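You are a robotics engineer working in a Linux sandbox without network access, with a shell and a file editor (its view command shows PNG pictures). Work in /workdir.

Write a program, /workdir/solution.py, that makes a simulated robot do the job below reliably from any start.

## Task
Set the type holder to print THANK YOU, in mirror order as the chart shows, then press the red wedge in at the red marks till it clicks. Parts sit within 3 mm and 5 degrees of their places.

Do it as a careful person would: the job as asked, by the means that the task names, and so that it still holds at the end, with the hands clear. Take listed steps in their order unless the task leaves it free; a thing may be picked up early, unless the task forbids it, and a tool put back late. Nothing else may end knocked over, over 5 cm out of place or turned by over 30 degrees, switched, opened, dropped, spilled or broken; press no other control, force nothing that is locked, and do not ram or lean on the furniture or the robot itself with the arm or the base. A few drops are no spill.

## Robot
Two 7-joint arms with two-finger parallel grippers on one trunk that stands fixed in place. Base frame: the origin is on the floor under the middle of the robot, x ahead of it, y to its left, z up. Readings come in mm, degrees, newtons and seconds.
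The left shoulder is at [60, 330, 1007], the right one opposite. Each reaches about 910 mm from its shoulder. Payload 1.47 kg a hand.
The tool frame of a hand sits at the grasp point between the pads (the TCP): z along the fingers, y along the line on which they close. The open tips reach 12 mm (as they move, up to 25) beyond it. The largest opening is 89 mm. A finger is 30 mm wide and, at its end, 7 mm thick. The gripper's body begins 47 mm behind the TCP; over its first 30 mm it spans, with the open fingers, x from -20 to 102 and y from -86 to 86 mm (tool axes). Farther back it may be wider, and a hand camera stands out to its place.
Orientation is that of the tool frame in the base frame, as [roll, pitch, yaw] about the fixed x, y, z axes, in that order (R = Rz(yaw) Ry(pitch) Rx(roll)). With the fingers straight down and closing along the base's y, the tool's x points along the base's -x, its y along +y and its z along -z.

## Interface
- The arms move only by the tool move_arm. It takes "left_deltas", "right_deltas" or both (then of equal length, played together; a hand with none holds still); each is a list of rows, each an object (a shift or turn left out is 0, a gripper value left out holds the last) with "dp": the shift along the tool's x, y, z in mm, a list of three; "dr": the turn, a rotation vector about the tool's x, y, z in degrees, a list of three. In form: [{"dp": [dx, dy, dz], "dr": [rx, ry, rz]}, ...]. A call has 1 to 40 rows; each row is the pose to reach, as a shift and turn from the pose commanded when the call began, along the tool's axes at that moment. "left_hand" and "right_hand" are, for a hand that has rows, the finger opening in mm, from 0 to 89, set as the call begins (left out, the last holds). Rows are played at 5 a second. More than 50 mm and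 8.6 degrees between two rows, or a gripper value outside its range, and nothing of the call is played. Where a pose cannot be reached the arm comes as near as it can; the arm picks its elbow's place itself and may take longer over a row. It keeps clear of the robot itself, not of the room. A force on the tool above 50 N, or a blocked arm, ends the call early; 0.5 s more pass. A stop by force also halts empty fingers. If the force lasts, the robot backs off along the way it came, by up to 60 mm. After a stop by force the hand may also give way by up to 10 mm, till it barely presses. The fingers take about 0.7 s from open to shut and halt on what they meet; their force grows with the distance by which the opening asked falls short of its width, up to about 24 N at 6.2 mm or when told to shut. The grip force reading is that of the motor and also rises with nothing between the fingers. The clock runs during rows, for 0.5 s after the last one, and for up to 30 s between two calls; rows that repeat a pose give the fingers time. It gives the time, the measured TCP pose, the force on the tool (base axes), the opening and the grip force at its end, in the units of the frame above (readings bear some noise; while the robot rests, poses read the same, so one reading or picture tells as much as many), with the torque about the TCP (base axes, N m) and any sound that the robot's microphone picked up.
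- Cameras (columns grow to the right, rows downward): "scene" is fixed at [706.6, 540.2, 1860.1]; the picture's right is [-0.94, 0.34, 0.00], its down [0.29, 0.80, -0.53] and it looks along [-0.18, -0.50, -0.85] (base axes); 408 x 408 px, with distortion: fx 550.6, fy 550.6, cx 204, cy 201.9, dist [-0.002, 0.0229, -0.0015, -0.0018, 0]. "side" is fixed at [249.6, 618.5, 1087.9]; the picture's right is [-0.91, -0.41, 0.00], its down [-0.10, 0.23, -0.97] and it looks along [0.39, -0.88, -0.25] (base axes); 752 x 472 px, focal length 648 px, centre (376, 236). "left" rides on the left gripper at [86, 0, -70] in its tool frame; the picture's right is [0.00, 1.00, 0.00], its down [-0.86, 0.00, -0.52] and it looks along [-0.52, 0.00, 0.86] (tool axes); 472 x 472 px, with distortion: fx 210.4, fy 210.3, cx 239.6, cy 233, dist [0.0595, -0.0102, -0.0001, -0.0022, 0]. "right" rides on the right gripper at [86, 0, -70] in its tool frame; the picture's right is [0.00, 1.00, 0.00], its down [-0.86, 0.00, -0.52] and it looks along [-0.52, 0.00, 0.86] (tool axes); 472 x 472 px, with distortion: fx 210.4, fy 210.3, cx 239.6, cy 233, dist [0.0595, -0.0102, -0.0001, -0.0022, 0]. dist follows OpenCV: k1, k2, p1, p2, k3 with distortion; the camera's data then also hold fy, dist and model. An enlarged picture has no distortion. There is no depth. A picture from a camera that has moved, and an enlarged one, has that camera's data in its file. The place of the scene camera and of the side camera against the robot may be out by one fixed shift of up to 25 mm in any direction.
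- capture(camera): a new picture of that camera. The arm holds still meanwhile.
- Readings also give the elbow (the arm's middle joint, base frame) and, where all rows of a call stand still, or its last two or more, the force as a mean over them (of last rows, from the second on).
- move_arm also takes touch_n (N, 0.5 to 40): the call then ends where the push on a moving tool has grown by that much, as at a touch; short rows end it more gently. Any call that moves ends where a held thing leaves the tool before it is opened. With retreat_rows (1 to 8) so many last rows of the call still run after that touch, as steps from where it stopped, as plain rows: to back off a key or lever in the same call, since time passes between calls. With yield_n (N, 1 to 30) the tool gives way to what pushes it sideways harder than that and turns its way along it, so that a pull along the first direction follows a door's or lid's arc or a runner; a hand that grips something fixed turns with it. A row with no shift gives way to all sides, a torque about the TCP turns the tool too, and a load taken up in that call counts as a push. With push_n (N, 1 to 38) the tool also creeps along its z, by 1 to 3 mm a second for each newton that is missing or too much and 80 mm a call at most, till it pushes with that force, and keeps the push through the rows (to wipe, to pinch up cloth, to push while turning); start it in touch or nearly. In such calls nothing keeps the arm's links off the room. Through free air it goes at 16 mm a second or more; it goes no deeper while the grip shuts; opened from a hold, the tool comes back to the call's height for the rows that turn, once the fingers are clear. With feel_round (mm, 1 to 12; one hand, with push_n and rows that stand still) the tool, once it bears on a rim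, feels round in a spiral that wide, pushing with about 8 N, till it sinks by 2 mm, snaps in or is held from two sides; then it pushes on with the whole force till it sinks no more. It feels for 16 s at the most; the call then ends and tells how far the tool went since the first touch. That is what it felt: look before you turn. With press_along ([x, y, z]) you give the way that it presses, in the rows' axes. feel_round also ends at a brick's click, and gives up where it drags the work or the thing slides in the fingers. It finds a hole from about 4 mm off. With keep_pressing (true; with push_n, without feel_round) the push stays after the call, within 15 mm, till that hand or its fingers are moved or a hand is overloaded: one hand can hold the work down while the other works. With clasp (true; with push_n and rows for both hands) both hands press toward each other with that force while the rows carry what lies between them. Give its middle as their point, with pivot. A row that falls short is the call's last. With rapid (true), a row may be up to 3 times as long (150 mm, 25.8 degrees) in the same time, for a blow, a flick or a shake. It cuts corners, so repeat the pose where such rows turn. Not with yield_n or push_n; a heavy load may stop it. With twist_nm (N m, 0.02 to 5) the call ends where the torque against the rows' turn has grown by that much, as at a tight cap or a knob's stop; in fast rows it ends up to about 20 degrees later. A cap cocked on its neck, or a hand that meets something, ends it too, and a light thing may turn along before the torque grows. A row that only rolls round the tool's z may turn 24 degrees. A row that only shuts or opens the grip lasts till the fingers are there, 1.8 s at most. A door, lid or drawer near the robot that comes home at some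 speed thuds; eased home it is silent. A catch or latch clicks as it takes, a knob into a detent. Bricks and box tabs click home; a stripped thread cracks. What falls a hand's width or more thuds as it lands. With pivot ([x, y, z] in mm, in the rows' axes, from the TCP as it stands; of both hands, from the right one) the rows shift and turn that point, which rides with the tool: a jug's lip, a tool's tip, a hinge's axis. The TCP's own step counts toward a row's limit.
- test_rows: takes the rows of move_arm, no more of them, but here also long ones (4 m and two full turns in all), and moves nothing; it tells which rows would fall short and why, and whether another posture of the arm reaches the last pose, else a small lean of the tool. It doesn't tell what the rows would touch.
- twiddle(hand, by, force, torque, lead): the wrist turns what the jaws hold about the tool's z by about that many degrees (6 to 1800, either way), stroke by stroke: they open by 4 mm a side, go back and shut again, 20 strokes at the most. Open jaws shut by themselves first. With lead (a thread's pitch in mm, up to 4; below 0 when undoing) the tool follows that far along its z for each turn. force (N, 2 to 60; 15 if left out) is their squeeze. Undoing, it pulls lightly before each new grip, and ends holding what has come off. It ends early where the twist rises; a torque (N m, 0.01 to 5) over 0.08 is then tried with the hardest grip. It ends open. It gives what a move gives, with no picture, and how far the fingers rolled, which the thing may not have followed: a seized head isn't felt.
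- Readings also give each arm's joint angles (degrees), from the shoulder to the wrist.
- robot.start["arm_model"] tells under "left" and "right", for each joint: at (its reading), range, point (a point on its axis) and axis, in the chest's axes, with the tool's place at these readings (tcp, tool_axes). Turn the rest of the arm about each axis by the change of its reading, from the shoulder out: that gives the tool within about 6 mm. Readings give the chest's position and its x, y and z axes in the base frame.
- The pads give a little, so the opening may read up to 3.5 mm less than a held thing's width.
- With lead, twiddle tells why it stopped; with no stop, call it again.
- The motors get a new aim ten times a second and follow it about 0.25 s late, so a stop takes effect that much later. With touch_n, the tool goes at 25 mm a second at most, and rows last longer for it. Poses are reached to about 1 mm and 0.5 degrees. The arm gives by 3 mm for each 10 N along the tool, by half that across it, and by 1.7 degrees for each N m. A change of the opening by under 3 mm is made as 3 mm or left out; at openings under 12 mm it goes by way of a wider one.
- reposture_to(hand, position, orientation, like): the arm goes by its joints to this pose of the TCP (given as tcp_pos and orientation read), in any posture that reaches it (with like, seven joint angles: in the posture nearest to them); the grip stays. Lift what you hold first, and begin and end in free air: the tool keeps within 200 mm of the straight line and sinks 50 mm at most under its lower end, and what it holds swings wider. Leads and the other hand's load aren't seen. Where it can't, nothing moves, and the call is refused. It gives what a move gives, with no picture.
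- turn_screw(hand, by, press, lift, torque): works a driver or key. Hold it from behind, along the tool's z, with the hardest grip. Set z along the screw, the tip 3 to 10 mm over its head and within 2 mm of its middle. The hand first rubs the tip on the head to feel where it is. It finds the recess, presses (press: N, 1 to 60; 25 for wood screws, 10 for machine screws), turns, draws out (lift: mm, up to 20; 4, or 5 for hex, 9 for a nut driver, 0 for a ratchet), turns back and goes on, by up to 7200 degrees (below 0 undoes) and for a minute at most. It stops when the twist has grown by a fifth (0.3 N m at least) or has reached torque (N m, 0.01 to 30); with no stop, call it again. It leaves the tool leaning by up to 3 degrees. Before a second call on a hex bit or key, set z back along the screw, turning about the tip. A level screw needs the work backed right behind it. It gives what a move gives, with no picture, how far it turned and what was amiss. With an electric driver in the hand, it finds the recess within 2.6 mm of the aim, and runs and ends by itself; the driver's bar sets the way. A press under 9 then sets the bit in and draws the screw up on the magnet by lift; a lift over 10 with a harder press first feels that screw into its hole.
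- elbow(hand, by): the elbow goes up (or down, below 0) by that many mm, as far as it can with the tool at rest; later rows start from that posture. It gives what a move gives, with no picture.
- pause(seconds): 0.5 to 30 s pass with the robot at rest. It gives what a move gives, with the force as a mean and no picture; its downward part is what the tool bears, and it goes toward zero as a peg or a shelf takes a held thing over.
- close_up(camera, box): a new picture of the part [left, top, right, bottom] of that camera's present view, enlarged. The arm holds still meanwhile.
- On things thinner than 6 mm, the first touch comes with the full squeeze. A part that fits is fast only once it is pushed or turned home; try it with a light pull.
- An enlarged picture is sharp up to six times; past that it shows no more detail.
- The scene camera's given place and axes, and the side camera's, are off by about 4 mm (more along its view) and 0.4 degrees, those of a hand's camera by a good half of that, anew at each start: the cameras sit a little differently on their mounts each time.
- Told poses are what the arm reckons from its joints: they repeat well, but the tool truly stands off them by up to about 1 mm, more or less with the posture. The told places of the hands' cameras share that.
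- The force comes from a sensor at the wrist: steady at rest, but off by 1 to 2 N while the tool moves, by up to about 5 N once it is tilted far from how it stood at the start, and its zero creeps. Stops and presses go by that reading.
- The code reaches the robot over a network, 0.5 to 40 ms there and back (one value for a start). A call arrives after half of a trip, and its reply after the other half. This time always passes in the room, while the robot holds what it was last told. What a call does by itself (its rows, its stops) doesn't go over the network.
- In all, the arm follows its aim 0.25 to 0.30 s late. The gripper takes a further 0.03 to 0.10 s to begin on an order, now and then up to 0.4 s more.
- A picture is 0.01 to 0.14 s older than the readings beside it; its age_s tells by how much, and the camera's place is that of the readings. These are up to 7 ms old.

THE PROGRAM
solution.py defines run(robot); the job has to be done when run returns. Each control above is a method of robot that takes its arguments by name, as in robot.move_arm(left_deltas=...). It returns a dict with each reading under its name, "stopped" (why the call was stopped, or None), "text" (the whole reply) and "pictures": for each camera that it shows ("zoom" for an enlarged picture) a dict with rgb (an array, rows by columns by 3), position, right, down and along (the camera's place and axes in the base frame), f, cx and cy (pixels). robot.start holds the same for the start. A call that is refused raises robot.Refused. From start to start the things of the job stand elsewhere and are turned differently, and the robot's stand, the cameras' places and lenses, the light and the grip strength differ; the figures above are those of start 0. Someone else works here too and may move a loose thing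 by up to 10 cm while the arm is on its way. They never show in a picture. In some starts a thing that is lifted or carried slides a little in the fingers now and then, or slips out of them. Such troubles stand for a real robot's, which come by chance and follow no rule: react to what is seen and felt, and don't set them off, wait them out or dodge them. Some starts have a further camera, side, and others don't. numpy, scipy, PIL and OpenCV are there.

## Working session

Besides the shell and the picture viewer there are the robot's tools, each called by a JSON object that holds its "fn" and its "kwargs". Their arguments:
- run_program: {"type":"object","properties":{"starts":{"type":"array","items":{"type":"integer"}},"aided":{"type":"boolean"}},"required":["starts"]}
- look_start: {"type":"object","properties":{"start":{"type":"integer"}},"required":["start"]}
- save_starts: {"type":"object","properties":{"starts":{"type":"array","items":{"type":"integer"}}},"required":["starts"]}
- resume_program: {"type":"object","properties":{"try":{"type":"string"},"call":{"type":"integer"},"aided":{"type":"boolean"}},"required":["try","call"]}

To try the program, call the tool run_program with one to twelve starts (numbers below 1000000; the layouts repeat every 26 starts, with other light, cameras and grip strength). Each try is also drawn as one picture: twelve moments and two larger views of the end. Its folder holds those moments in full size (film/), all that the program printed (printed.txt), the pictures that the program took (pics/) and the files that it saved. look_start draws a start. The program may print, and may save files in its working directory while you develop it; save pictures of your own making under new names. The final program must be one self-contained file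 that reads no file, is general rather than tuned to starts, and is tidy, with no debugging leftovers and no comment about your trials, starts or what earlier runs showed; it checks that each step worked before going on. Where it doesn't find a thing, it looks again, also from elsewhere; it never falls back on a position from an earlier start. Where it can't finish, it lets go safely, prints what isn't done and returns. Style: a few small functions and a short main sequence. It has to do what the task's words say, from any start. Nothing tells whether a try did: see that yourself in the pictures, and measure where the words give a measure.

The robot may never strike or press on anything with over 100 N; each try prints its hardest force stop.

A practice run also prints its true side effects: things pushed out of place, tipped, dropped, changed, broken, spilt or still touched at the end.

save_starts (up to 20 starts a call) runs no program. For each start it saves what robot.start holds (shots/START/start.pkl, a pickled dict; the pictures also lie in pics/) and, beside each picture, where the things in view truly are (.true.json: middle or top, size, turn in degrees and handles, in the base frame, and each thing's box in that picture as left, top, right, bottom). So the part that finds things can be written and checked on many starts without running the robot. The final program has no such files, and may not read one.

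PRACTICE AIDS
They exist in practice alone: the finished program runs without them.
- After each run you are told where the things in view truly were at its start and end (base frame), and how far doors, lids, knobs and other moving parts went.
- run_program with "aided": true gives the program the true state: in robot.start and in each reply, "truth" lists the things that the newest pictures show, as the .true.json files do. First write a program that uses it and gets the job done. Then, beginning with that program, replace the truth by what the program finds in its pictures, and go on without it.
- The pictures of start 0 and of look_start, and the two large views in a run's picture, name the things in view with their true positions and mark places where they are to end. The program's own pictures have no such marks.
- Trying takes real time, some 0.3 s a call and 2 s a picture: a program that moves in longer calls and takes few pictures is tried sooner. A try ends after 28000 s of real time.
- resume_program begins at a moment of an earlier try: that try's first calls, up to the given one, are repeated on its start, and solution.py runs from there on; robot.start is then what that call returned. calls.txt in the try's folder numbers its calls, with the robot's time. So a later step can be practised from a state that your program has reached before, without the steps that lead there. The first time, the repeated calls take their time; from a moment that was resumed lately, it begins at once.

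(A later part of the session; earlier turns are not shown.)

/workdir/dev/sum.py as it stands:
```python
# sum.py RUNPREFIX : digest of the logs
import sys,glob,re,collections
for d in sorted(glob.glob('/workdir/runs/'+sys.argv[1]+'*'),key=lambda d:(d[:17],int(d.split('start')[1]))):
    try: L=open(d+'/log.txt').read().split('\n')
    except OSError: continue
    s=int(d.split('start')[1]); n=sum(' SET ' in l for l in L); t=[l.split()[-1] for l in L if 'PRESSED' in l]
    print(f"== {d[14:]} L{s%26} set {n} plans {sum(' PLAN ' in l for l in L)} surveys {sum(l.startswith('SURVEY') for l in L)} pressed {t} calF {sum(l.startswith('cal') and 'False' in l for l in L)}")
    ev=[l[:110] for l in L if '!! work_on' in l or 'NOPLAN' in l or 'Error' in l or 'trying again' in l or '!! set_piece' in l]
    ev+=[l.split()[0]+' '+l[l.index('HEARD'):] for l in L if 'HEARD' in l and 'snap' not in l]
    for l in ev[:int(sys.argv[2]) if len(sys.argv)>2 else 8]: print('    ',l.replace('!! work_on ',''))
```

{"fn": "run_program", "kwargs": {"starts": [44,45,46,47,48,49,50,51,52,54,60]}}

```text
start 44: the program ran to its end; ended at 808 s after 514 calls; force stops 0; side effects: none; picture: runs/025_start44/film.png
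truly, at the start (base frame, mm): flower block middle [609.0, -101.0, 762.0], turned -119.0 degrees; letter u block middle [678.0, 150.0, 748.0], turned 100.0 degrees; letter o block middle [570.0, -415.0, 753.0], turned 34.0 degrees; letter y block middle [573.0, -25.0, 753.0], turned 43.0 degrees; heart block middle [579.0, -223.0, 753.0], turned 140.0 degrees; letter k block middle [571.0, 82.0, 753.0], turned 80.0 degrees; letter n block middle [577.0, -351.0, 753.0], turned -103.0 degrees; letter a block middle [620.0, -52.0, 762.0], turned 76.0 degrees; letter h block middle [680.0, -377.0, 762.0], turned 14.0 degrees; letter t block middle [777.0, 121.0, 762.0], turned -109.0 degrees; flower block middle [730.0, -387.0, 762.0], turned 138.0 degrees; red wedge middle [713.0, -431.0, 755.0], turned -111.0 degrees; type holder middle [681.0, -155.0, 761.0], turned -90.0 degrees; cream washer middle [592.0, 210.0, 758.0], turned -90.0 degrees; cream washer middle [592.0, 270.0, 758.0], turned -90.0 degrees
truly, at the end (base frame, mm): flower block middle [681.0, -68.0, 776.0], turned -90.0 degrees; letter u block middle [681.0, -84.0, 776.0], turned -90.0 degrees; letter o block middle [681.0, -100.0, 776.0], turned -90.0 degrees; letter y block middle [681.0, -116.0, 776.0], turned -90.0 degrees; heart block middle [681.0, -132.0, 776.0], turned -90.0 degrees; letter k block middle [681.0, -148.0, 776.0], turned -90.0 degrees; letter n block middle [681.0, -163.0, 776.0], turned -90.0 degrees; letter a block middle [681.0, -179.0, 776.0], turned -90.0 degrees; letter h block middle [681.0, -195.0, 776.0], turned -90.0 degrees; letter t block middle [681.0, -211.0, 776.0], turned -90.0 degrees; flower block middle [681.0, -227.0, 776.0], turned -90.0 degrees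; red wedge middle [681.0, -243.0, 775.0], turned 92.0 degrees; spacer strip middle [578.0, 399.0, 758.0], turned -90.0 degrees; cream washer middle [592.0, 270.0, 758.0], turned -90.0 degrees; spacer strip middle [622.0, 399.0, 758.0], turned -90.0 degrees; spacer strip middle [578.0, 551.0, 758.0], turned -90.0 degrees
The line is set and the wedge has clicked.

start 45: the program ran to its end; ended at 766 s after 480 calls; force stops 0; side effects: none; picture: runs/025_start45/film.png
truly, at the start (base frame, mm): flower block middle [609.0, -304.0, 762.0], turned 70.0 degrees; letter u block middle [577.0, -114.0, 762.0], turned 78.0 degrees; letter o block middle [723.0, -325.0, 762.0], turned -118.0 degrees; letter y block middle [727.0, 107.0, 762.0], turned 61.0 degrees; heart block middle [526.0, -127.0, 753.0], turned 174.0 degrees; letter k block middle [627.0, 113.0, 762.0], turned -147.0 degrees; letter n block middle [518.0, -256.0, 753.0], turned 148.0 degrees; letter a block middle [751.0, 65.0, 762.0], turned 44.0 degrees; letter h block middle [523.0, -438.0, 753.0], turned 129.0 degrees; letter t block middle [526.0, -61.0, 753.0], turned 7.0 degrees; flower block middle [527.0, -392.0, 753.0], turned -91.0 degrees; red wedge middle [520.0, -334.0, 746.0], turned 46.0 degrees; cream washer middle [542.0, 260.0, 758.0], turned -90.0 degrees; letter e block middle [646.0, 147.0, 762.0], turned -90.0 degrees; letter s block middle [646.0, 51.0, 762.0], turned -90.0 degrees; cream washer middle [542.0, 320.0, 758.0], turned -90.0 degrees
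truly, at the end (base frame, mm): flower block middle [631.0, -18.0, 776.0], turned -90.0 degrees; letter u block middle [631.0, -34.0, 776.0], turned -90.0 degrees; letter o block middle [631.0, -50.0, 776.0], turned -90.0 degrees; letter y block middle [631.0, -66.0, 776.0], turned -90.0 degrees; heart block middle [631.0, -82.0, 776.0], turned -90.0 degrees; letter k block middle [631.0, -98.0, 776.0], turned -90.0 degrees; letter n block middle [631.0, -114.0, 776.0], turned -90.0 degrees; letter a block middle [631.0, -129.0, 776.0], turned -90.0 degrees; letter h block middle [631.0, -145.0, 776.0], turned -90.0 degrees; letter t block middle [631.0, -161.0, 776.0], turned -90.0 degrees; flower block middle [631.0, -177.0, 776.0], turned 90.0 degrees; red wedge middle [631.0, -193.0, 775.0], turned 90.0 degrees; spacer strip middle [528.0, 449.0, 758.0], turned -90.0 degrees; cream washer middle [542.0, 320.0, 758.0], turned -90.0 degrees; cream washer middle [542.0, 260.0, 758.0], turned -90.0 degrees; spacer strip middle [572.0, 449.0, 758.0], turned -90.0 degrees
The line is set and the wedge has clicked.

start 46: the program ran to its end; ended at 903 s after 609 calls; force stops 0; side effects: none; picture: runs/025_start46/film.png
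truly, at the start (base frame, mm): flower block middle [615.0, -109.0, 762.0], turned -3.0 degrees; letter u block middle [820.0, -43.0, 762.0], turned -113.0 degrees; letter o block middle [794.0, -454.0, 762.0], turned -173.0 degrees; letter y block middle [579.0, 83.0, 753.0], turned -122.0 degrees; heart block middle [732.0, -257.0, 762.0], turned 139.0 degrees; letter k block middle [564.0, -93.0, 753.0], turned -40.0 degrees; letter n block middle [568.0, -168.0, 753.0], turned 38.0 degrees; letter a block middle [824.0, 67.0, 762.0], turned 150.0 degrees; letter h block middle [725.0, -525.0, 753.0], turned 167.0 degrees; letter t block middle [575.0, -13.0, 753.0], turned 171.0 degrees; flower block middle [573.0, -481.0, 753.0], turned 160.0 degrees; red wedge middle [725.0, -429.0, 755.0], turned -4.0 degrees; cream washer middle [592.0, 160.0, 758.0], turned -90.0 degrees; cream washer middle [592.0, 220.0, 758.0], turned -90.0 degrees; type holder middle [681.0, -205.0, 761.0], turned -90.0 degrees; yellow page middle [676.0, 189.0, 760.0], turned -90.0 degrees
truly, at the end (base frame, mm): flower block middle [681.0, -118.0, 776.0], turned 90.0 degrees; letter u block middle [681.0, -134.0, 776.0], turned -90.0 degrees; letter o block middle [681.0, -150.0, 776.0], turned -90.0 degrees; letter y block middle [681.0, -166.0, 776.0], turned -90.0 degrees; heart block middle [681.0, -182.0, 776.0], turned -90.0 degrees; letter k block middle [681.0, -198.0, 776.0], turned -90.0 degrees; letter n block middle [681.0, -214.0, 776.0], turned -90.0 degrees; letter a block middle [681.0, -229.0, 776.0], turned -90.0 degrees; letter h block middle [681.0, -245.0, 776.0], turned -90.0 degrees; letter t block middle [681.0, -261.0, 776.0], turned -90.0 degrees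; flower block middle [681.0, -277.0, 776.0], turned -90.0 degrees; red wedge middle [681.0, -293.0, 775.0], turned 90.0 degrees; spacer strip middle [578.0, 349.0, 758.0], turned -90.0 degrees; spacer strip middle [578.0, 501.0, 758.0], turned -90.0 degrees; spacer strip middle [622.0, 349.0, 758.0], turned -90.0 degrees; cream washer middle [592.0, 220.0, 758.0], turned -90.0 degrees
The line is set and the wedge has clicked.

start 47: the program ran to its end; ended at 857 s after 555 calls; force stops 0; side effects: none; picture: runs/025_start47/film.png
truly, at the start (base frame, mm): flower block middle [715.0, -498.0, 753.0], turned 76.0 degrees; letter u block middle [618.0, -42.0, 762.0], turned -173.0 degrees; letter o block middle [612.0, -87.0, 762.0], turned 94.0 degrees; letter y block middle [581.0, -157.0, 748.0], turned 148.0 degrees; heart block middle [623.0, -279.0, 762.0], turned -76.0 degrees; letter k block middle [790.0, 42.0, 762.0], turned -106.0 degrees; letter n block middle [642.0, -479.0, 753.0], turned -134.0 degrees; letter a block middle [572.0, -69.0, 753.0], turned 153.0 degrees; letter h block middle [731.0, -187.0, 762.0], turned -157.0 degrees; letter t block middle [773.0, 91.0, 762.0], turned 90.0 degrees; flower block middle [621.0, -243.0, 762.0], turned -66.0 degrees; red wedge middle [570.0, -262.0, 746.0], turned 131.0 degrees; cream washer middle [592.0, 210.0, 758.0], turned -90.0 degrees; cream washer middle [592.0, 270.0, 758.0], turned -90.0 degrees; door middle [0.0, -572.0, 999.0], turned to 0.0 degrees (shut 0.0, open 100.0); letter e block middle [696.0, 97.0, 762.0], turned -90.0 degrees
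truly, at the end (base frame, mm): flower block middle [681.0, -227.0, 776.0], turned 90.0 degrees; letter u block middle [681.0, -84.0, 776.0], turned -90.0 degrees; letter o block middle [681.0, -100.0, 776.0], turned -90.0 degrees; letter y block middle [681.0, -116.0, 776.0], turned -90.0 degrees; heart block middle [681.0, -132.0, 776.0], turned -90.0 degrees; letter k block middle [681.0, -148.0, 776.0], turned -90.0 degrees; letter n block middle [681.0, -163.0, 776.0], turned -90.0 degrees; letter a block middle [681.0, -179.0, 776.0], turned -90.0 degrees; letter h block middle [681.0, -195.0, 776.0], turned -90.0 degrees; letter t block middle [681.0, -211.0, 776.0], turned -90.0 degrees; flower block middle [681.0, -68.0, 776.0], turned -90.0 degrees; red wedge middle [681.0, -243.0, 775.0], turned 90.0 degrees; spacer strip middle [578.0, 399.0, 758.0], turned -90.0 degrees; cream washer middle [592.0, 270.0, 758.0], turned -90.0 degrees; spacer strip middle [622.0, 399.0, 758.0], turned -90.0 degrees; spacer strip middle [578.0, 551.0, 758.0], turned -90.0 degrees
truly, parts that move: door turns from 0 (shut) to 100 (open) degrees: 0 at the start, 0 to 0 on the way, 0 at the end
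The line is set and the wedge has clicked.

start 48: the program ran to its end; ended at 151 s after 111 calls; force stops 0; side effects: none; picture: runs/025_start48/film.png
truly, at the start (base frame, mm): flower block middle [572.0, -249.0, 762.0], turned 153.0 degrees; letter u block middle [512.0, 21.0, 753.0], turned 12.0 degrees; letter o block middle [648.0, -550.0, 753.0], turned 80.0 degrees; letter y block middle [769.0, 20.0, 762.0], turned 21.0 degrees; heart block middle [584.0, -458.0, 762.0], turned -156.0 degrees; letter k block middle [587.0, 32.0, 762.0], turned 57.0 degrees; letter n block middle [520.0, -292.0, 753.0], turned 26.0 degrees; letter a block middle [544.0, -22.0, 753.0], turned -88.0 degrees; letter h block middle [552.0, -514.0, 753.0], turned 133.0 degrees; letter t block middle [558.0, -130.0, 762.0], turned 81.0 degrees; flower block middle [586.0, -368.0, 762.0], turned -124.0 degrees; red wedge middle [521.0, -243.0, 746.0], turned 116.0 degrees; type holder middle [631.0, -205.0, 761.0], turned -90.0 degrees; cream washer middle [542.0, 160.0, 758.0], turned -90.0 degrees; letter e block middle [646.0, 47.0, 762.0], turned -90.0 degrees; letter s block middle [646.0, -49.0, 762.0], turned -90.0 degrees
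truly, at the end (base frame, mm): flower block middle [631.0, -119.0, 776.0], turned -90.0 degrees; letter u block middle [631.0, -135.0, 776.0], turned -89.0 degrees; letter o block middle [648.0, -550.0, 753.0], turned 80.0 degrees; letter y block middle [769.0, 20.0, 762.0], turned 21.0 degrees; heart block middle [584.0, -458.0, 762.0], turned -156.0 degrees; letter k block middle [587.0, 32.0, 762.0], turned 57.0 degrees; letter n block middle [520.0, -292.0, 753.0], turned 26.0 degrees; letter a block middle [544.0, -22.0, 753.0], turned -88.0 degrees; letter h block middle [552.0, -514.0, 753.0], turned 133.0 degrees; letter t block middle [558.0, -130.0, 762.0], turned 81.0 degrees; flower block middle [586.0, -368.0, 762.0], turned -124.0 degrees; red wedge middle [521.0, -243.0, 746.0], turned 116.0 degrees; spacer strip middle [528.0, 349.0, 758.0], turned -90.0 degrees; spacer strip middle [528.0, 501.0, 758.0], turned -90.0 degrees; spacer strip middle [572.0, 349.0, 758.0], turned -90.0 degrees; spacer strip middle [572.0, 501.0, 758.0], turned -90.0 degrees
Not done: the O could not be set. Still to set: ['O', 'Y', 'heart', 'K

start 49: the program ran to its end; ended at 732 s after 464 calls; force stops 0; side effects: none; picture: runs/025_start49/film.png
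truly, at the start (base frame, mm): flower block middle [612.0, -410.0, 762.0], turned -61.0 degrees; letter u block middle [731.0, -244.0, 762.0], turned 59.0 degrees; letter o block middle [627.0, -270.0, 762.0], turned 131.0 degrees; letter y block middle [574.0, -57.0, 753.0], turned 110.0 degrees; heart block middle [606.0, -218.0, 762.0], turned -98.0 degrees; letter k block middle [626.0, -34.0, 762.0], turned -27.0 degrees; letter n block middle [734.0, -467.0, 751.0], turned 151.0 degrees; letter a block middle [627.0, -108.0, 762.0], turned 138.0 degrees; letter h block middle [807.0, -366.0, 762.0], turned -15.0 degrees; letter t block middle [576.0, 36.0, 753.0], turned -124.0 degrees; flower block middle [614.0, -149.0, 762.0], turned 57.0 degrees; red wedge middle [708.0, -364.0, 755.0], turned 104.0 degrees; letter s block middle [696.0, 1.0, 762.0], turned -90.0 degrees; letter e block middle [696.0, 97.0, 762.0], turned -90.0 degrees; cream washer middle [592.0, 210.0, 758.0], turned -90.0 degrees; type holder middle [681.0, -155.0, 761.0], turned -90.0 degrees
truly, at the end (base frame, mm): flower block middle [681.0, -227.0, 776.0], turned -90.0 degrees; letter u block middle [681.0, -84.0, 776.0], turned -90.0 degrees; letter o block middle [681.0, -100.0, 776.0], turned -90.0 degrees; letter y block middle [681.0, -116.0, 776.0], turned -90.0 degrees; heart block middle [681.0, -132.0, 776.0], turned -90.0 degrees; letter k block middle [681.0, -148.0, 776.0], turned -90.0 degrees; letter n block middle [681.0, -164.0, 776.0], turned -90.0 degrees; letter a block middle [681.0, -179.0, 776.0], turned -90.0 degrees; letter h block middle [681.0, -195.0, 776.0], turned -90.0 degrees; letter t block middle [681.0, -211.0, 776.0], turned -90.0 degrees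; flower block middle [681.0, -68.0, 776.0], turned -90.0 degrees; red wedge middle [681.0, -243.0, 775.0], turned 90.0 degrees; spacer strip middle [578.0, 399.0, 758.0], turned -90.0 degrees; cream washer middle [592.0, 270.0, 758.0], turned -90.0 degrees; spacer strip middle [622.0, 399.0, 758.0], turned -90.0 degrees; cream washer middle [592.0, 210.0, 758.0], turned -90.0 degrees
The line is set and the wedge has clicked.

start 50: the program ran to its end; ended at 775 s after 480 calls; force stops 0; side effects: none; picture: runs/025_start50/film.png
truly, at the start (base frame, mm): flower block middle [526.0, -124.0, 753.0], turned 54.0 degrees; letter u block middle [571.0, -24.0, 762.0], turned 12.0 degrees; letter o block middle [519.0, -337.0, 753.0], turned 123.0 degrees; letter y block middle [533.0, 41.0, 753.0], turned 149.0 degrees; heart block middle [537.0, -250.0, 753.0], turned 37.0 degrees; letter k block middle [692.0, 162.0, 762.0], turned 172.0 degrees; letter n block middle [755.0, -261.0, 762.0], turned -165.0 degrees; letter a block middle [523.0, 175.0, 753.0], turned -99.0 degrees; letter h block middle [700.0, -429.0, 753.0], turned 94.0 degrees; letter t block middle [755.0, 59.0, 762.0], turned 125.0 degrees; flower block middle [530.0, -290.0, 753.0], turned 89.0 degrees; red wedge middle [610.0, -333.0, 755.0], turned 127.0 degrees; cream washer middle [542.0, 260.0, 758.0], turned -90.0 degrees; letter s block middle [646.0, 51.0, 762.0], turned -90.0 degrees; letter e block middle [646.0, 147.0, 762.0], turned -90.0 degrees; cream washer middle [542.0, 320.0, 758.0], turned -90.0 degrees
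truly, at the end (base frame, mm): flower block middle [631.0, -18.0, 776.0], turned -90.0 degrees; letter u block middle [632.0, -34.0, 776.0], turned -90.0 degrees; letter o block middle [632.0, -50.0, 776.0], turned -90.0 degrees; letter y block middle [631.0, -66.0, 776.0], turned -90.0 degrees; heart block middle [632.0, -82.0, 776.0], turned -90.0 degrees; letter k block middle [631.0, -98.0, 776.0], turned -90.0 degrees; letter n block middle [631.0, -114.0, 776.0], turned -90.0 degrees; letter a block middle [631.0, -130.0, 776.0], turned -90.0 degrees; letter h block middle [631.0, -145.0, 776.0], turned -90.0 degrees; letter t block middle [631.0, -161.0, 776.0], turned -90.0 degrees; flower block middle [631.0, -177.0, 776.0], turned 90.0 degrees; red wedge middle [631.0, -193.0, 775.0], turned 91.0 degrees; spacer strip middle [528.0, 449.0, 758.0], turned -90.0 degrees; cream washer middle [542.0, 320.0, 758.0], turned -90.0 degrees; cream washer middle [542.0, 260.0, 758.0], turned -90.0 degrees; spacer strip middle [572.0, 449.0, 758.0], turned -90.0 degrees
The line is set and the wedge has clicked.

start 51: the program ran to its end; ended at 767 s after 666 calls; force stops 0; side effects: ts k on the floor; picture: runs/025_start51/film.png
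truly, at the start (base frame, mm): flower block middle [682.0, -503.0, 753.0], turned 4.0 degrees; letter u block middle [565.0, -265.0, 753.0], turned -170.0 degrees; letter o block middle [618.0, -250.0, 762.0], turned -146.0 degrees; letter y block middle [657.0, -31.0, 762.0], turned 89.0 degrees; heart block middle [790.0, -435.0, 762.0], turned -133.0 degrees; letter k block middle [578.0, -36.0, 748.0], turned -18.0 degrees; letter n block middle [719.0, -432.0, 762.0], turned -179.0 degrees; letter a block middle [624.0, -115.0, 762.0], turned -109.0 degrees; letter h block middle [571.0, -313.0, 753.0], turned -149.0 degrees; letter t block middle [572.0, 56.0, 753.0], turned -83.0 degrees; flower block middle [572.0, -471.0, 753.0], turned -48.0 degrees; red wedge middle [730.0, -378.0, 755.0], turned 31.0 degrees; cream washer middle [592.0, 160.0, 758.0], turned -90.0 degrees; cream washer middle [592.0, 220.0, 758.0], turned -90.0 degrees; letter e block middle [696.0, 47.0, 762.0], turned -90.0 degrees; yellow page middle [676.0, 189.0, 760.0], turned -90.0 degrees
truly, at the end (base frame, mm): flower block middle [682.0, -503.0, 753.0], turned 4.0 degrees; letter u block middle [681.0, -134.0, 776.0], turned -90.0 degrees; letter o block middle [681.0, -150.0, 776.0], turned -90.0 degrees; letter y block middle [681.0, -166.0, 776.0], turned -91.0 degrees; heart block middle [681.0, -182.0, 776.0], turned -91.0 degrees; letter k block middle [538.0, -205.0, 11.0], turned -45.0 degrees; letter n block middle [719.0, -432.0, 762.0], turned -179.0 degrees; letter a block middle [624.0, -115.0, 762.0], turned -109.0 degrees; letter h block middle [571.0, -313.0, 753.0], turned -149.0 degrees; letter t block middle [572.0, 56.0, 753.0], turned -83.0 degrees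; flower block middle [681.0, -118.0, 776.0], turned -90.0 degrees; red wedge middle [730.0, -378.0, 755.0], turned 32.0 degrees; spacer strip middle [578.0, 349.0, 758.0], turned -90.0 degrees; spacer strip middle [578.0, 501.0, 758.0], turned -90.0 degrees; spacer strip middle [622.0, 349.0, 758.0], turned -90.0 degrees; cream washer middle [592.0, 220.0, 758.0], turned -90.0 degrees
Not done: the K could not be set. Still to set: ['K', 'N', 'A', 'H', '

start 52: the program ran to its end; ended at 823 s after 530 calls; force stops 0; side effects: none; picture: runs/025_start52/film.png
truly, at the start (base frame, mm): flower block middle [578.0, -201.0, 762.0], turned -60.0 degrees; letter u block middle [516.0, 24.0, 753.0], turned 15.0 degrees; letter o block middle [511.0, -80.0, 753.0], turned -102.0 degrees; letter y block middle [528.0, 77.0, 753.0], turned -62.0 degrees; heart block middle [608.0, -407.0, 753.0], turned 126.0 degrees; letter k block middle [682.0, -110.0, 762.0], turned -119.0 degrees; letter n block middle [525.0, -238.0, 748.0], turned -54.0 degrees; letter a block middle [740.0, 126.0, 762.0], turned -72.0 degrees; letter h block middle [526.0, -386.0, 748.0], turned 4.0 degrees; letter t block middle [539.0, 118.0, 751.0], turned 89.0 degrees; flower block middle [573.0, -14.0, 762.0], turned -145.0 degrees; red wedge middle [727.0, -332.0, 755.0], turned -24.0 degrees; cream washer middle [542.0, 260.0, 758.0], turned -90.0 degrees; letter s block middle [646.0, 51.0, 762.0], turned -90.0 degrees; letter e block middle [646.0, 147.0, 762.0], turned -90.0 degrees; cream washer middle [542.0, 320.0, 758.0], turned -90.0 degrees
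truly, at the end (base frame, mm): flower block middle [631.0, -177.0, 776.0], turned -90.0 degrees; letter u block middle [631.0, -34.0, 776.0], turned -90.0 degrees; letter o block middle [631.0, -50.0, 776.0], turned -90.0 degrees; letter y block middle [631.0, -66.0, 776.0], turned -90.0 degrees; heart block middle [631.0, -82.0, 776.0], turned -90.0 degrees; letter k block middle [631.0, -98.0, 776.0], turned -90.0 degrees; letter n block middle [631.0, -114.0, 776.0], turned -90.0 degrees; letter a block middle [631.0, -129.0, 776.0], turned -90.0 degrees; letter h block middle [631.0, -145.0, 776.0], turned -90.0 degrees; letter t block middle [631.0, -161.0, 776.0], turned -90.0 degrees; flower block middle [631.0, -18.0, 776.0], turned 90.0 degrees; red wedge middle [631.0, -193.0, 775.0], turned 90.0 degrees; spacer strip middle [528.0, 449.0, 758.0], turned -90.0 degrees; cream washer middle [542.0, 320.0, 758.0], turned -90.0 degrees; cream washer middle [542.0, 260.0, 758.0], turned -90.0 degrees; spacer strip middle [572.0, 449.0, 758.0], turned -90.0 degrees
The line is set and the wedge has clicked.

start 54: the program ran to its end; ended at 919 s after 589 calls; force stops 0; side effects: none; picture: runs/025_start54/film.png
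truly, at the start (base frame, mm): flower block middle [574.0, -166.0, 762.0], turned 102.0 degrees; letter u block middle [683.0, 124.0, 762.0], turned -161.0 degrees; letter o block middle [674.0, -276.0, 762.0], turned 59.0 degrees; letter y block middle [661.0, 87.0, 762.0], turned 92.0 degrees; heart block middle [614.0, -270.0, 762.0], turned -167.0 degrees; letter k block middle [526.0, 12.0, 751.0], turned -81.0 degrees; letter n block middle [766.0, -426.0, 753.0], turned -10.0 degrees; letter a block middle [525.0, 100.0, 753.0], turned 100.0 degrees; letter h block middle [528.0, -177.0, 753.0], turned 8.0 degrees; letter t block middle [521.0, -72.0, 753.0], turned -111.0 degrees; flower block middle [739.0, -308.0, 762.0], turned -8.0 degrees; red wedge middle [681.0, -161.0, 755.0], turned -19.0 degrees; cream washer middle [542.0, 260.0, 758.0], turned -90.0 degrees; letter e block middle [646.0, 147.0, 762.0], turned -90.0 degrees; letter s block middle [646.0, 51.0, 762.0], turned -90.0 degrees; cream washer middle [542.0, 320.0, 758.0], turned -90.0 degrees
truly, at the end (base frame, mm): flower block middle [631.0, -18.0, 776.0], turned 90.0 degrees; letter u block middle [631.0, -34.0, 776.0], turned -90.0 degrees; letter o block middle [631.0, -50.0, 776.0], turned -90.0 degrees; letter y block middle [631.0, -66.0, 776.0], turned -90.0 degrees; heart block middle [631.0, -82.0, 776.0], turned -90.0 degrees; letter k block middle [631.0, -98.0, 776.0], turned -90.0 degrees; letter n block middle [631.0, -114.0, 776.0], turned -90.0 degrees; letter a block middle [631.0, -129.0, 776.0], turned -90.0 degrees; letter h block middle [631.0, -145.0, 776.0], turned -90.0 degrees; letter t block middle [631.0, -161.0, 776.0], turned -90.0 degrees; flower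 block middle [632.0, -177.0, 776.0], turned 91.0 degrees; red wedge middle [631.0, -193.0, 775.0], turned 90.0 degrees; spacer strip middle [528.0, 449.0, 758.0], turned -90.0 degrees; cream washer middle [542.0, 320.0, 758.0], turned -90.0 degrees; cream washer middle [542.0, 260.0, 758.0], turned -90.0 degrees; spacer strip middle [572.0, 449.0, 758.0], turned -90.0 degrees
The line is set and the wedge has clicked.

start 60: the program ran to its end; ended at 821 s after 527 calls; force stops 0; side effects: none; picture: runs/025_start60/film.png
truly, at the start (base frame, mm): flower block middle [761.0, -433.0, 753.0], turned -105.0 degrees; letter u block middle [527.0, 20.0, 748.0], turned -75.0 degrees; letter o block middle [606.0, -347.0, 762.0], turned -23.0 degrees; letter y block middle [529.0, 181.0, 753.0], turned 89.0 degrees; heart block middle [516.0, -362.0, 753.0], turned 132.0 degrees; letter k block middle [523.0, 98.0, 753.0], turned 29.0 degrees; letter n block middle [559.0, -62.0, 762.0], turned 114.0 degrees; letter a block middle [740.0, 85.0, 762.0], turned 39.0 degrees; letter h block middle [569.0, -227.0, 762.0], turned -141.0 degrees; letter t block middle [587.0, 78.0, 762.0], turned -113.0 degrees; flower block middle [714.0, -337.0, 762.0], turned 72.0 degrees; red wedge middle [521.0, -238.0, 746.0], turned 157.0 degrees; cream washer middle [542.0, 260.0, 758.0], turned -90.0 degrees; cream washer middle [542.0, 320.0, 758.0], turned -90.0 degrees; letter e block middle [646.0, 147.0, 762.0], turned -90.0 degrees; yellow page middle [626.0, 289.0, 760.0], turned -90.0 degrees
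truly, at the end (base frame, mm): flower block middle [632.0, -177.0, 776.0], turned -90.0 degrees; letter u block middle [631.0, -34.0, 776.0], turned -90.0 degrees; letter o block middle [631.0, -50.0, 776.0], turned -90.0 degrees; letter y block middle [631.0, -66.0, 776.0], turned -90.0 degrees; heart block middle [631.0, -82.0, 776.0], turned -90.0 degrees; letter k block middle [631.0, -98.0, 776.0], turned -90.0 degrees; letter n block middle [632.0, -114.0, 776.0], turned -90.0 degrees; letter a block middle [631.0, -129.0, 776.0], turned -90.0 degrees; letter h block middle [631.0, -145.0, 776.0], turned -90.0 degrees; letter t block middle [632.0, -161.0, 776.0], turned -90.0 degrees; flower block middle [631.0, -18.0, 776.0], turned 90.0 degrees; red wedge middle [631.0, -193.0, 775.0], turned 90.0 degrees; spacer strip middle [528.0, 449.0, 758.0], turned -90.0 degrees; cream washer middle [542.0, 320.0, 758.0], turned -90.0 degrees; cream washer middle [542.0, 260.0, 758.0], turned -90.0 degrees; spacer strip middle [572.0, 449.0, 758.0], turned -90.0 degrees
The line is set and the wedge has clicked.
```

```bash
cd /workdir && python3 dev/sum.py 025 2>&1 | head -120; tail -40 runs/025_start48/log.txt
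```

```text
== 025_start44 L18 set 12 plans 17 surveys 1 pressed ['802.6'] calF 1
== 025_start45 L19 set 12 plans 16 surveys 1 pressed ['760.7'] calF 0
== 025_start46 L20 set 12 plans 20 surveys 1 pressed ['897.9'] calF 2
     444 stopped (right hand): the held thing left the tool; the commanded pose is now the measured one
     502 stopped in row 9 (right hand): the force on the tool changed by as much as was asked; the comma
== 025_start47 L21 set 12 plans 20 surveys 1 pressed ['851.9'] calF 0
     320 a piece is not where it was
== 025_start48 L22 set 2 plans 2 surveys 1 pressed [] calF 0
     109 no camera can be brought to bear on a place
     109 no camera can be brought to bear on a place
     109 no camera can be brought to bear on a place
     109 no camera can be brought to bear on a place
     109 no camera can be brought to bear on a place
     109 no camera can be brought to bear on a place
     109 no camera can be brought to bear on a place
     109 no camera can be brought to bear on a place
== 025_start49 L23 set 12 plans 17 surveys 1 pressed ['726.7'] calF 0
     62 stopped in row 7 (right hand): the held thing left the tool; the commanded pose is now the measu
== 025_start50 L24 set 12 plans 16 surveys 1 pressed ['769.3'] calF 0
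     414 stopped (right hand): the held thing left the tool; the commanded pose is now the measured one
== 025_start51 L25 set 5 plans 10 surveys 16 pressed [] calF 1
     212 stopped (left hand): the held thing left the tool; the commanded pose is now the measured one
     315 a piece is not where it was
     435 a piece is not where it was
     550 a piece is not where it was
     663 a piece is not where it was
     663 !! set_piece the K could not be set
== 025_start52 L0 set 12 plans 18 surveys 1 pressed ['817.3'] calF 0
== 025_start54 L2 set 12 plans 19 surveys 1 pressed ['913.8'] calF 0
     137 a piece is not well in the fingers
     259 a piece is not where it was
     281 stopped (right hand): the arm was blocked; the commanded pose is now the measured one
     283 stopped (right hand): the arm was blocked; the commanded pose is now the measured one
     285 stopped (right hand): the arm was blocked (forearm on something outside); the commanded pose is
     287 stopped (right hand): the arm was blocked (forearm on something outside); the commanded pose is
     289 stopped (right hand): the arm was blocked (forearm on something outside); the commanded pose is
     290 stopped (right hand): the arm was blocked; the commanded pose is now the measured one
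== 025_start60 L8 set 12 plans 18 surveys 1 pressed ['815.6'] calF 0
     111 a piece is not where it was
     441 a piece is not where it was
109 !! work_on no camera can be brought to bear on a place
>> O: no camera can be brought to bear on a place
109 !! work_on no camera can be brought to bear on a place
>> O: no camera can be brought to bear on a place
109 !! work_on no camera can be brought to bear on a place
>> O: no camera can be brought to bear on a place
109 !! work_on no camera can be brought to bear on a place
>> O: no camera can be brought to bear on a place
109 !! work_on no camera can be brought to bear on a place
>> O: no camera can be brought to bear on a place
109 !! work_on no camera can be brought to bear on a place
>> O: no camera can be brought to bear on a place
109 !! work_on no camera can be brought to bear on a place
>> O: no camera can be brought to bear on a place
109 !! work_on no camera can be brought to bear on a place
>> O: no camera can be brought to bear on a place
109 !! work_on no camera can be brought to bear on a place
>> O: no camera can be brought to bear on a place
109 !! work_on no camera can be brought to bear on a place
>> O: no camera can be brought to bear on a place
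109 !! work_on no camera can be brought to bear on a place
>> O: no camera can be brought to bear on a place
109 !! work_on no camera can be brought to bear on a place
>> O: no camera can be brought to bear on a place
109 !! work_on no camera can be brought to bear on a place
>> O: no camera can be brought to bear on a place
109 !! work_on no camera can be brought to bear on a place
>> O: no camera can be brought to bear on a place
109 !! work_on no camera can be brought to bear on a place
>> O: no camera can be brought to bear on a place
109 !! work_on no camera can be brought to bear on a place
>> O: no camera can be brought to bear on a place
109 !! work_on no camera can be brought to bear on a place
>> O: no camera can be brought to bear on a place
109 !! work_on no camera can be brought to bear on a place
>> O: no camera can be brought to bear on a place
109 !! work_on no camera can be brought to bear on a place
>> O: no camera can be brought to bear on a place
109 !! set_piece the O could not be set
111   tr r [  74.7 -241.3  254.2] y179.7 t0.2d [ 10 -28  -1 134   0  75 -81] 
```

```bash
cd /workdir && grep -n "SET heart" -A60 runs/025_start51/log.txt | cut -c1-220 | head -90
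```

```text
196:190 SET heart [-22.3  -0.3   3.5] y-1.2 t0.0 want -22.0 time 259.5
197-191   gl r [ -21.7 -105.6   69.6] y90.2 t24.7d e [ 0.1 -0.1 -0.4] F [-0.3 -0.1  0.1] w 59.9   
198-191 PLAN None [-169.2 -103.   -25.2] y-99.4 t90.0 -> [-160.   -50.   -10.6] y-0.0 t0.0 left grasp [-21.1   0.   18.2] [ 0.6  0.  -0.8]
199-193   tr r [  76.3 -290.4  254.3] y-179.9 t0.1d [ 10 -29  -1 134   0  74 -81] 
200-195   tr l [-238.8 -103.1  195.3] y0.0 t0.1d [ 29  25   0  84   0  71 -60] 
201-196   gl l [-239.  -103.2  195.1] y0.0 t0.1d e [ 0.2 -0.2  0.3] F [0.1 0.1 0.3] w 59.9   
202-cal left False [0. 0. 0.]
203-198   tr l [ -99.3 -102.5  194.5] y-180.0 t0.1d [ 41  48  -2  47   2  85 129] 
204-199   gl l [ -99.4 -102.5  194.4] y179.9 t0.1d e [-0.2  0.5 -0.4] F [0.3 0.2 0.2] w 59.9   
205-cal left True [-0.3  2.3  5.2]
206-201   gl l [ -99.4 -102.5  194.4] y179.9 t0.1d e [-0.2  0.5 -0.4] F [0.3 0.3 0.3] w 30.8   
207-203   tr l [-174.9 -121.1   55.5] y71.5 t55.0d [  35   26    2  117 -135   23  147] 
208-204   gl l [-174.7 -120.1   56. ] y71.6 t54.9d e [0.2 0.1 0.1] F [-0.2 -1.   1. ] w 30.8   
209-205  fit B 0.7 [-165.6 -102.9  -25.2] y-98.6 t90.0
210-207   gl l [-170.6 -120.3   27.5] y72.1 t55.0d e [ 0.5 -0.1 -0.4] F [-0.1 -0.8  1. ] w 30.8   
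211-208   gl l [-170.9 -120.2   -3.9] y72.1 t55.0d e [0.2 0.  0.2] F [-0.2 -0.9  1.1] w 30.8 4  
212-209   gl l [-170.9 -120.3   -3.9] y72.1 t55.0d e [ 0.2 -0.1  0.2] F [-0.1 -0.8  1.1] w 22.0   
213-210   gl l [-171.3 -120.4   55.9] y72.1 t55.0d e [-0.2 -0.2 -0. ] F [-0.1 -1.   0.7] w 22.0   
214-212 !! travel stopped (left hand): the held thing left the tool; the commanded pose is now the measured one
215-212 !! work_on stopped (left hand): the held thing left the tool; the commanded pose is now the measured one
216->> K: stopped (left hand): the held thing left the tool; the commanded pose is now the measured one
217-214   tr l [-583.2 -291.8  254.3] y-179.9 t0.3d [ -9 -28   0 134   0  74  82] 
218-216   tr r [-160.1 -119.8  196. ] y90.0 t0.2d [30 21  0 90  0 70 30] 
219-217   gl r [-160.  -119.8  195.9] y90.1 t0.2d e [ 0.   0.2 -0.1] F [-0.6  0.2  0.1] w 59.9   
220-219  fit B 0.23 [-181.3 -161.2  -25.2] y89.4 t90.0
221-220  fit B 0.22 [-174.8 -159.2  -25.2] y131.5 t90.0
222-221  fit B 0.22 [-207.1 -144.2  -19.6] y-111.1 t0.0
223-223   tr r [-169.5 -172.8  196.2] y90.1 t0.1d [ 32  13   1 101   0  66  34] 
224-224   gl r [-169.3 -172.4  196.1] y90.1 t0.2d e [-0.2  0.6  0.1] F [-0.5 -0.1  0.2] w 59.9   
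225-226  fit B 0.18 [-254.3 -168.5  -19.6] y-179.5 t0.0
226-227  fit B 0.13 [-333.5 -167.9  -19.6] y132.6 t0.0
227-230   tr r [263.6  81.9 205.6] y-89.3 t20.1d [  3  36 -20  74  15  52 161] 
228-231   gl r [263.3  82.2 205.7] y-89.3 t19.9d e [ 0.  -0.2 -0.4] F [-0.2 -0.   0.1] w 59.9   
229-234  fit B 0.86 [226.9  39.  -10.6] y-88.9 t0.0
230-   read N False
231-235   tr r [210.  -79.9 195.3] y0.0 t0.1d [-5 15 -4 98  1 67 80] 
232-236   gl r [210.  -79.8 195.4] y-0.1 t0.1d e [ 0.   0.2 -0.6] F [-0.4  0.3  0. ] w 59.9   
233-238  fit B 0.95 [227.   39.3 -10.6] y90.4 t0.0
234-   read N False
235-240   tr r [109.5 -50.  195.5] y179.9 t0.0d [ -1  19   3  92  -1  69 -88] 
236-241   gl r [109.5 -50.  195.7] y179.8 t0.0d e [-0.5 -0.  -0.3] F [-0.2 -0.   0.1] w 59.9   
237-244   tr r [-109.   -79.9  195.5] y179.8 t0.0d [ 24  23   0  86   0  71 -66] 
238-245   gl r [-110.4  -80.6  195.4] y179.8 t0.0d e [-0.4 -0.6 -0.6] F [-0.4 -0.   0.1] w 59.9   
239-248   tr r [-81.1  32.1 173.1] y-178.8 t20.0d [ 17  29   0  88   3  43 -74] 
240-249   gl r [-81.1  32.1 172.9] y-178.7 t20.0d e [ 0.1 -0.2 -0.4] F [-0.4 -0.2  0. ] w 59.9   
241-251  fit B 0.14 [ -80.7 -161.8  -19.5] y-165.3 t0.0d
242-SURVEY [('wedge', True, [172, 49]), ('flower', True, [298, 2]), ('H', True, [108, -110]), ('T', True, [-262, -109]), ('A', True, [-90, -57]), ('S', True, [-156, 15]), ('E', True, [-252, 14]), ('R', True, [-156, 69]),
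243-253   tr r [150.6  40.1 195.4] y44.9 t0.1d [-1 42 -2 57  1 81 43] 
244-254   gl r [150.2  40.1 195.8] y45.0 t0.1d e [-0.3 -0.4 -0.2] F [-0.4 -0.   0.1] w 59.9   
245-257  fit B 0.27 [ 218.  -160.9  -19.6] y179.8 t0.0
246-258  fit B 0.92 [226.5  38.4 -10.6] y91.1 t0.0
247-   read N False
248-259  fit B 0.9 [226.5  38.4 -10.6] y91.1 t0.0
249-   read N False
250-260   tr r [129.9 -80.9 195.9] y-0.1 t0.0d [  1  13  -2 100   0  67  89] 
251-261   gl r [130.  -80.5 195.8] y0.0 t0.1d e [ 0.  -0.5 -0.2] F [-0.5  0.1  0.2] w 59.9   
252-263  fit B 0.97 [227.   38.5 -10.6] y91.3 t0.0
253-   read N False
254-265   tr r [-110.8  -50.3  195.6] y0.1 t0.3d [ 23  30   0  76   0  74 112] 
255-266   gl r [-109.9  -50.1  196.2] y0.0 t0.1d e [ 0.1 -0.1  0.2] F [-0.4  0.3  0.2] w 59.9   
256-269   tr r [-309.4 -129.6  196.5] y45.1 t0.3d [41 41  0 59  0 81 87] 
```

```bash
cd /workdir && cat dev/ctx.sh; bash dev/ctx.sh 025_start54 240 300 | cut -c1-240; sed -n 275,295p runs/025_start54/calls.txt | cut -c1-330
```

```text
#!/bin/bash
# ctx.sh RUN from to : log lines between two call numbers
awk -v a=$2 -v b=$3 '{ if ($1 ~ /^[0-9]+$/) n=$1; if (n>=a && n<=b) print }' runs/$1*/log.txt | sed 's/  */ /g; s/stopped in row [0-9]* ([a-z]* hand): the force on the tool.*/TOUCH/; s/; the commanded pose.*//' | cut -c1-${W:-130}
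240 gl r [-113.3 -123.4 -3.9] y98.7 t55.0d e [0.6 0.2 0.1] F [0.1 0.6 0.1] w 16.1 
241 gl r [-114. -123.6 55.8] y98.6 t55.0d e [-0.1 -0. -0.2] F [-0.1 0.9 0.6] w 16.1 
245 tr r [160.1 -32.3 46.9] y89.9 t35.2d [ 5 57 0 55 3 103 5] 
246 gl r [159.9 -32.2 47. ] y89.8 t35.1d e [-0.1 -0.3 -0.2] F [-1.3 0.5 0.9] w 16.1 
247 grasp_seen 0.84 n 101 d [ 0.2 -1. -3.5] [18.2 -0. 0. ]
248 gl r [160.3 -30.7 39.3] y90.0 t41.0d e [ 0.5 -5.5 15.5] F [-1.5 0.6 1.1] w 16.1 
249 gl r [160.6 -29.7 24. ] y90.0 t41.0d e [ 0.8 -4.5 16.2] F [-1.6 1. 1.2] w 16.1 3 
250 gl r [160.9 -29.9 21.7] y90.0 t41.0d e [ 1.1 -4.7 25.9] F [-1.7 0.7 1.4] w 16.1 2 
251 gl r [160.9 -29.8 21.7] y90.0 t41.0d e [ 1.1 -4.6 25.9] F [-1.8 0.6 1.3] w 24.7 
252 gl r [160.5 -45.4 94.7] y90.0 t41.0d e [ 0.7 -20.2 24.7] F [-1.3 1. 1.3] w 24.7 
253 tr r [ 70.4 -84. 65.5] y-2.5 t25.1d [ 25 12 -3 130 -42 29 148] 
254 gl r [ 70.4 -84.1 65.4] y-2.4 t25.0d e [-0.1 -0.4 0.2] F [0.3 0.5 0.3] w 60.0 
255 fit B 0 [160. -50. -10.6] y90.0 t0.0
257 fit B 0 [ 73.3 -147.9 -8. ] y90.0 t0.0
258 fit B 0 [ 82.8 -148.3 -8. ] y90.0 t0.0
259 fit B 0.65 [ 160.3 -129.9 -22.1] y179.8 t90.0
259 !! work_on a piece is not where it was
>> K: a piece is not where it was
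260 gl r [ 70.5 -83.9 69.6] y-2.4 t25.0d e [-0. -0.2 -0.4] F [ 0.4 0.6 -0.1] w 60.0 
261 tr r [ 160. -120.3 195.8] y90.0 t0.2d [-29 -3 36 120 2 63 7] 
262 gl r [ 160. -120.3 195.6] y89.9 t0.2d e [-0. -0.3 -0.4] F [-0.2 0.6 0.5] w 60.0 
264 fit B 0.73 [ 161. -130.3 -22.1] y179.7 t90.0
265 fit B 0.7 [ 161. -130.3 -22.1] y179.9 t90.0
267 tr r [-115.9 -176.3 196.4] y90.1 t0.1d [ 39 10 2 105 0 65 41] 
268 gl r [-115.8 -176.5 196.5] y90.2 t0.1d e [0.2 0.1 0.5] F [0. 0.2 0. ] w 60.0 
270 PLAN None [ 161. -130.3 -22.1] y179.9 t90.0 -> [170. -50. -10.6] y-0.0 t0.0 right grasp [ 0. 18.1 17.8] [ 0. -0.6 -0.8]
271 gl r [-115.8 -176.5 196.5] y90.2 t0.1d e [0.2 0.1 0.5] F [-0.2 0.5 0. ] w 24.7 
273 tr r [ 161.2 -112.4 55.8] y-90.0 t55.2d [ -6 61 22 57 -8 119 -166] 
274 gl r [ 161. -112.4 55.9] y-90.2 t55.2d e [-0.1 0.1 -0.1] F [-2. 0.8 1.6] w 24.7 
275 fit B 0.71 [ 159.5 -128.6 -22.1] y-179.7 t90.0
277 gl r [ 159.1 -111.3 27.9] y-89.7 t55.0d e [-0.3 -0.5 -0.1] F [-1.9 0.7 1.6] w 24.7 
278 gl r [ 159. -111.1 -4.3] y-89.7 t55.0d e [-0.4 -0.3 -0.3] F [-2.1 0.7 1.5] w 24.7 4 
279 gl r [ 159. -111.1 -4.3] y-89.7 t55.0d e [-0.4 -0.3 -0.3] F [-2. 0.8 1.6] w 16.1 
280 gl r [ 159.4 -111.4 55.6] y-89.7 t55.1d e [-0. -0.6 -0.4] F [-2.2 1. 1.2] w 16.1 
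281 !! travel stopped (right hand): the arm was blocked
281 !! work_on stopped (right hand): the arm was blocked
>> K: stopped (right hand): the arm was blocked
282 gl r [ 157.7 -105.7 69.5] y-99.3 t49.9d e [ 0.6 -0.4 -0.5] F [-2.4 0.7 1.3] w 16.1 
283 !! travel stopped (right hand): the arm was blocked
283 !! work_on stopped (right hand): the arm was blocked
>> K: stopped (right hand): the arm was blocked
284 gl r [ 151.2 -105.4 69.4] y-101.0 t48.9d e [-0.1 0.2 -0.6] F [-2. 0.7 1.8] w 16.1 
285 !! travel stopped (right hand): the arm was blocked (forearm on something outside)
285 !! work_on stopped (right hand): the arm was blocked (forearm on something outside)
>> K: stopped (right hand): the arm was blocked (forearm on something outside)
286 gl r [ 146.1 -104.9 69.7] y-102.0 t48.6d e [ 0.2 0.5 -0.3] F [-2.1 0.4 1. ] w 16.1 
287 !! travel stopped (right hand): the arm was blocked (forearm on something outside)
287 !! work_on stopped (right hand): the arm was blocked (forearm on something outside)
>> K: stopped (right hand): the arm was blocked (forearm on something outside)
288 gl r [ 141.2 -106.7 71.1] y-102.9 t47.9d e [0.5 0.7 1.1] F [-2. 0.3 1. ] w 16.1 
289 !! travel stopped (right hand): the arm was blocked (forearm on something outside)
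289 !! work_on stopped (right hand): the arm was blocked (forearm on something outside)
>> K: stopped (right hand): the arm was blocked (forearm on something outside)
290 !! travel stopped (right hand): the arm was blocked
290 !! work_on stopped (right hand): the arm was blocked
>> K: stopped (right hand): the arm was blocked
291 gl r [ 132.2 -109.1 68.8] y-104.9 t47.3d e [-0. -0.9 -1.2] F [-1.8 0.5 1.1] w 16.1 
292 !! travel stopped (right hand): the arm was blocked (forearm on something outside)
292 !! work_on stopped (right hand): the arm was blocked (forearm on something outside)
>> K: stopped (right hand): the arm was blocked (forearm on something outside)
293 gl r [ 128.2 -109.5 69. ] y-106.0 t46.6d e [-0.3 -0.3 -1. ] F [-2.1 0.4 0.8] w 16.1 
294 !! travel stopped (right hand): the arm was blocked (forearm on something outside)
294 !! work_on stopped (right hand): the arm was blocked (forearm on something outside)
>> K: stopped (right hand): the arm was blocked (forearm on something outside)
295 gl r [ 123.5 -109.2 69.1] y-107.9 t45.9d e [-0.2 -0.2 -0.9] F [-2. 0.4 0.9] w 16.1 
296 !! travel stopped (right hand): the arm was blocked (forearm on something outside)
296 !! work_on stopped (right hand): the arm was blocked (forearm on something outside)
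>> K: stopped (right hand): the arm was blocked (forearm on something outside)
297 gl r [ 120.8 -109.5 69.4] y-108.9 t45.0d e [-0.4 -0.3 -0.6] F [-1.5 0.4 0.9] w 16.1 
298 !! travel stopped (right hand): the arm was blocked (forearm on something outside)
298 !! work_on stopped (right hand): the arm was blocked (forearm on something outside)
>> K: stopped (right hand): the arm was blocked (forearm on something outside)
299 gl r [ 117.3 -110.4 69. ] y-110.4 t44.3d e [-0.1 -0.7 -1. ] F [-1.9 0.2 1.2] w 16.1 
300 !! travel stopped (right hand): the arm was blocked
300 !! work_on stopped (right hand): the arm was blocked
>> K: stopped (right hand): the arm was blocked
275 395.2 s close_up
276 395.3 s close_up
277 396.5 s move_arm
278 399.1 s move_arm
279 400.8 s move_arm
280 402.9 s move_arm
281 404.5 s reposture_to
282 406.0 s move_arm
283 407.4 s reposture_to
284 408.6 s move_arm
285 409.9 s reposture_to
286 411.0 s move_arm
287 412.3 s reposture_to
288 413.5 s move_arm
289 414.8 s reposture_to
290 416.2 s reposture_to
291 417.3 s move_arm
292 418.6 s reposture_to
293 419.8 s move_arm
294 421.2 s reposture_to
295 422.3 s move_arm
```

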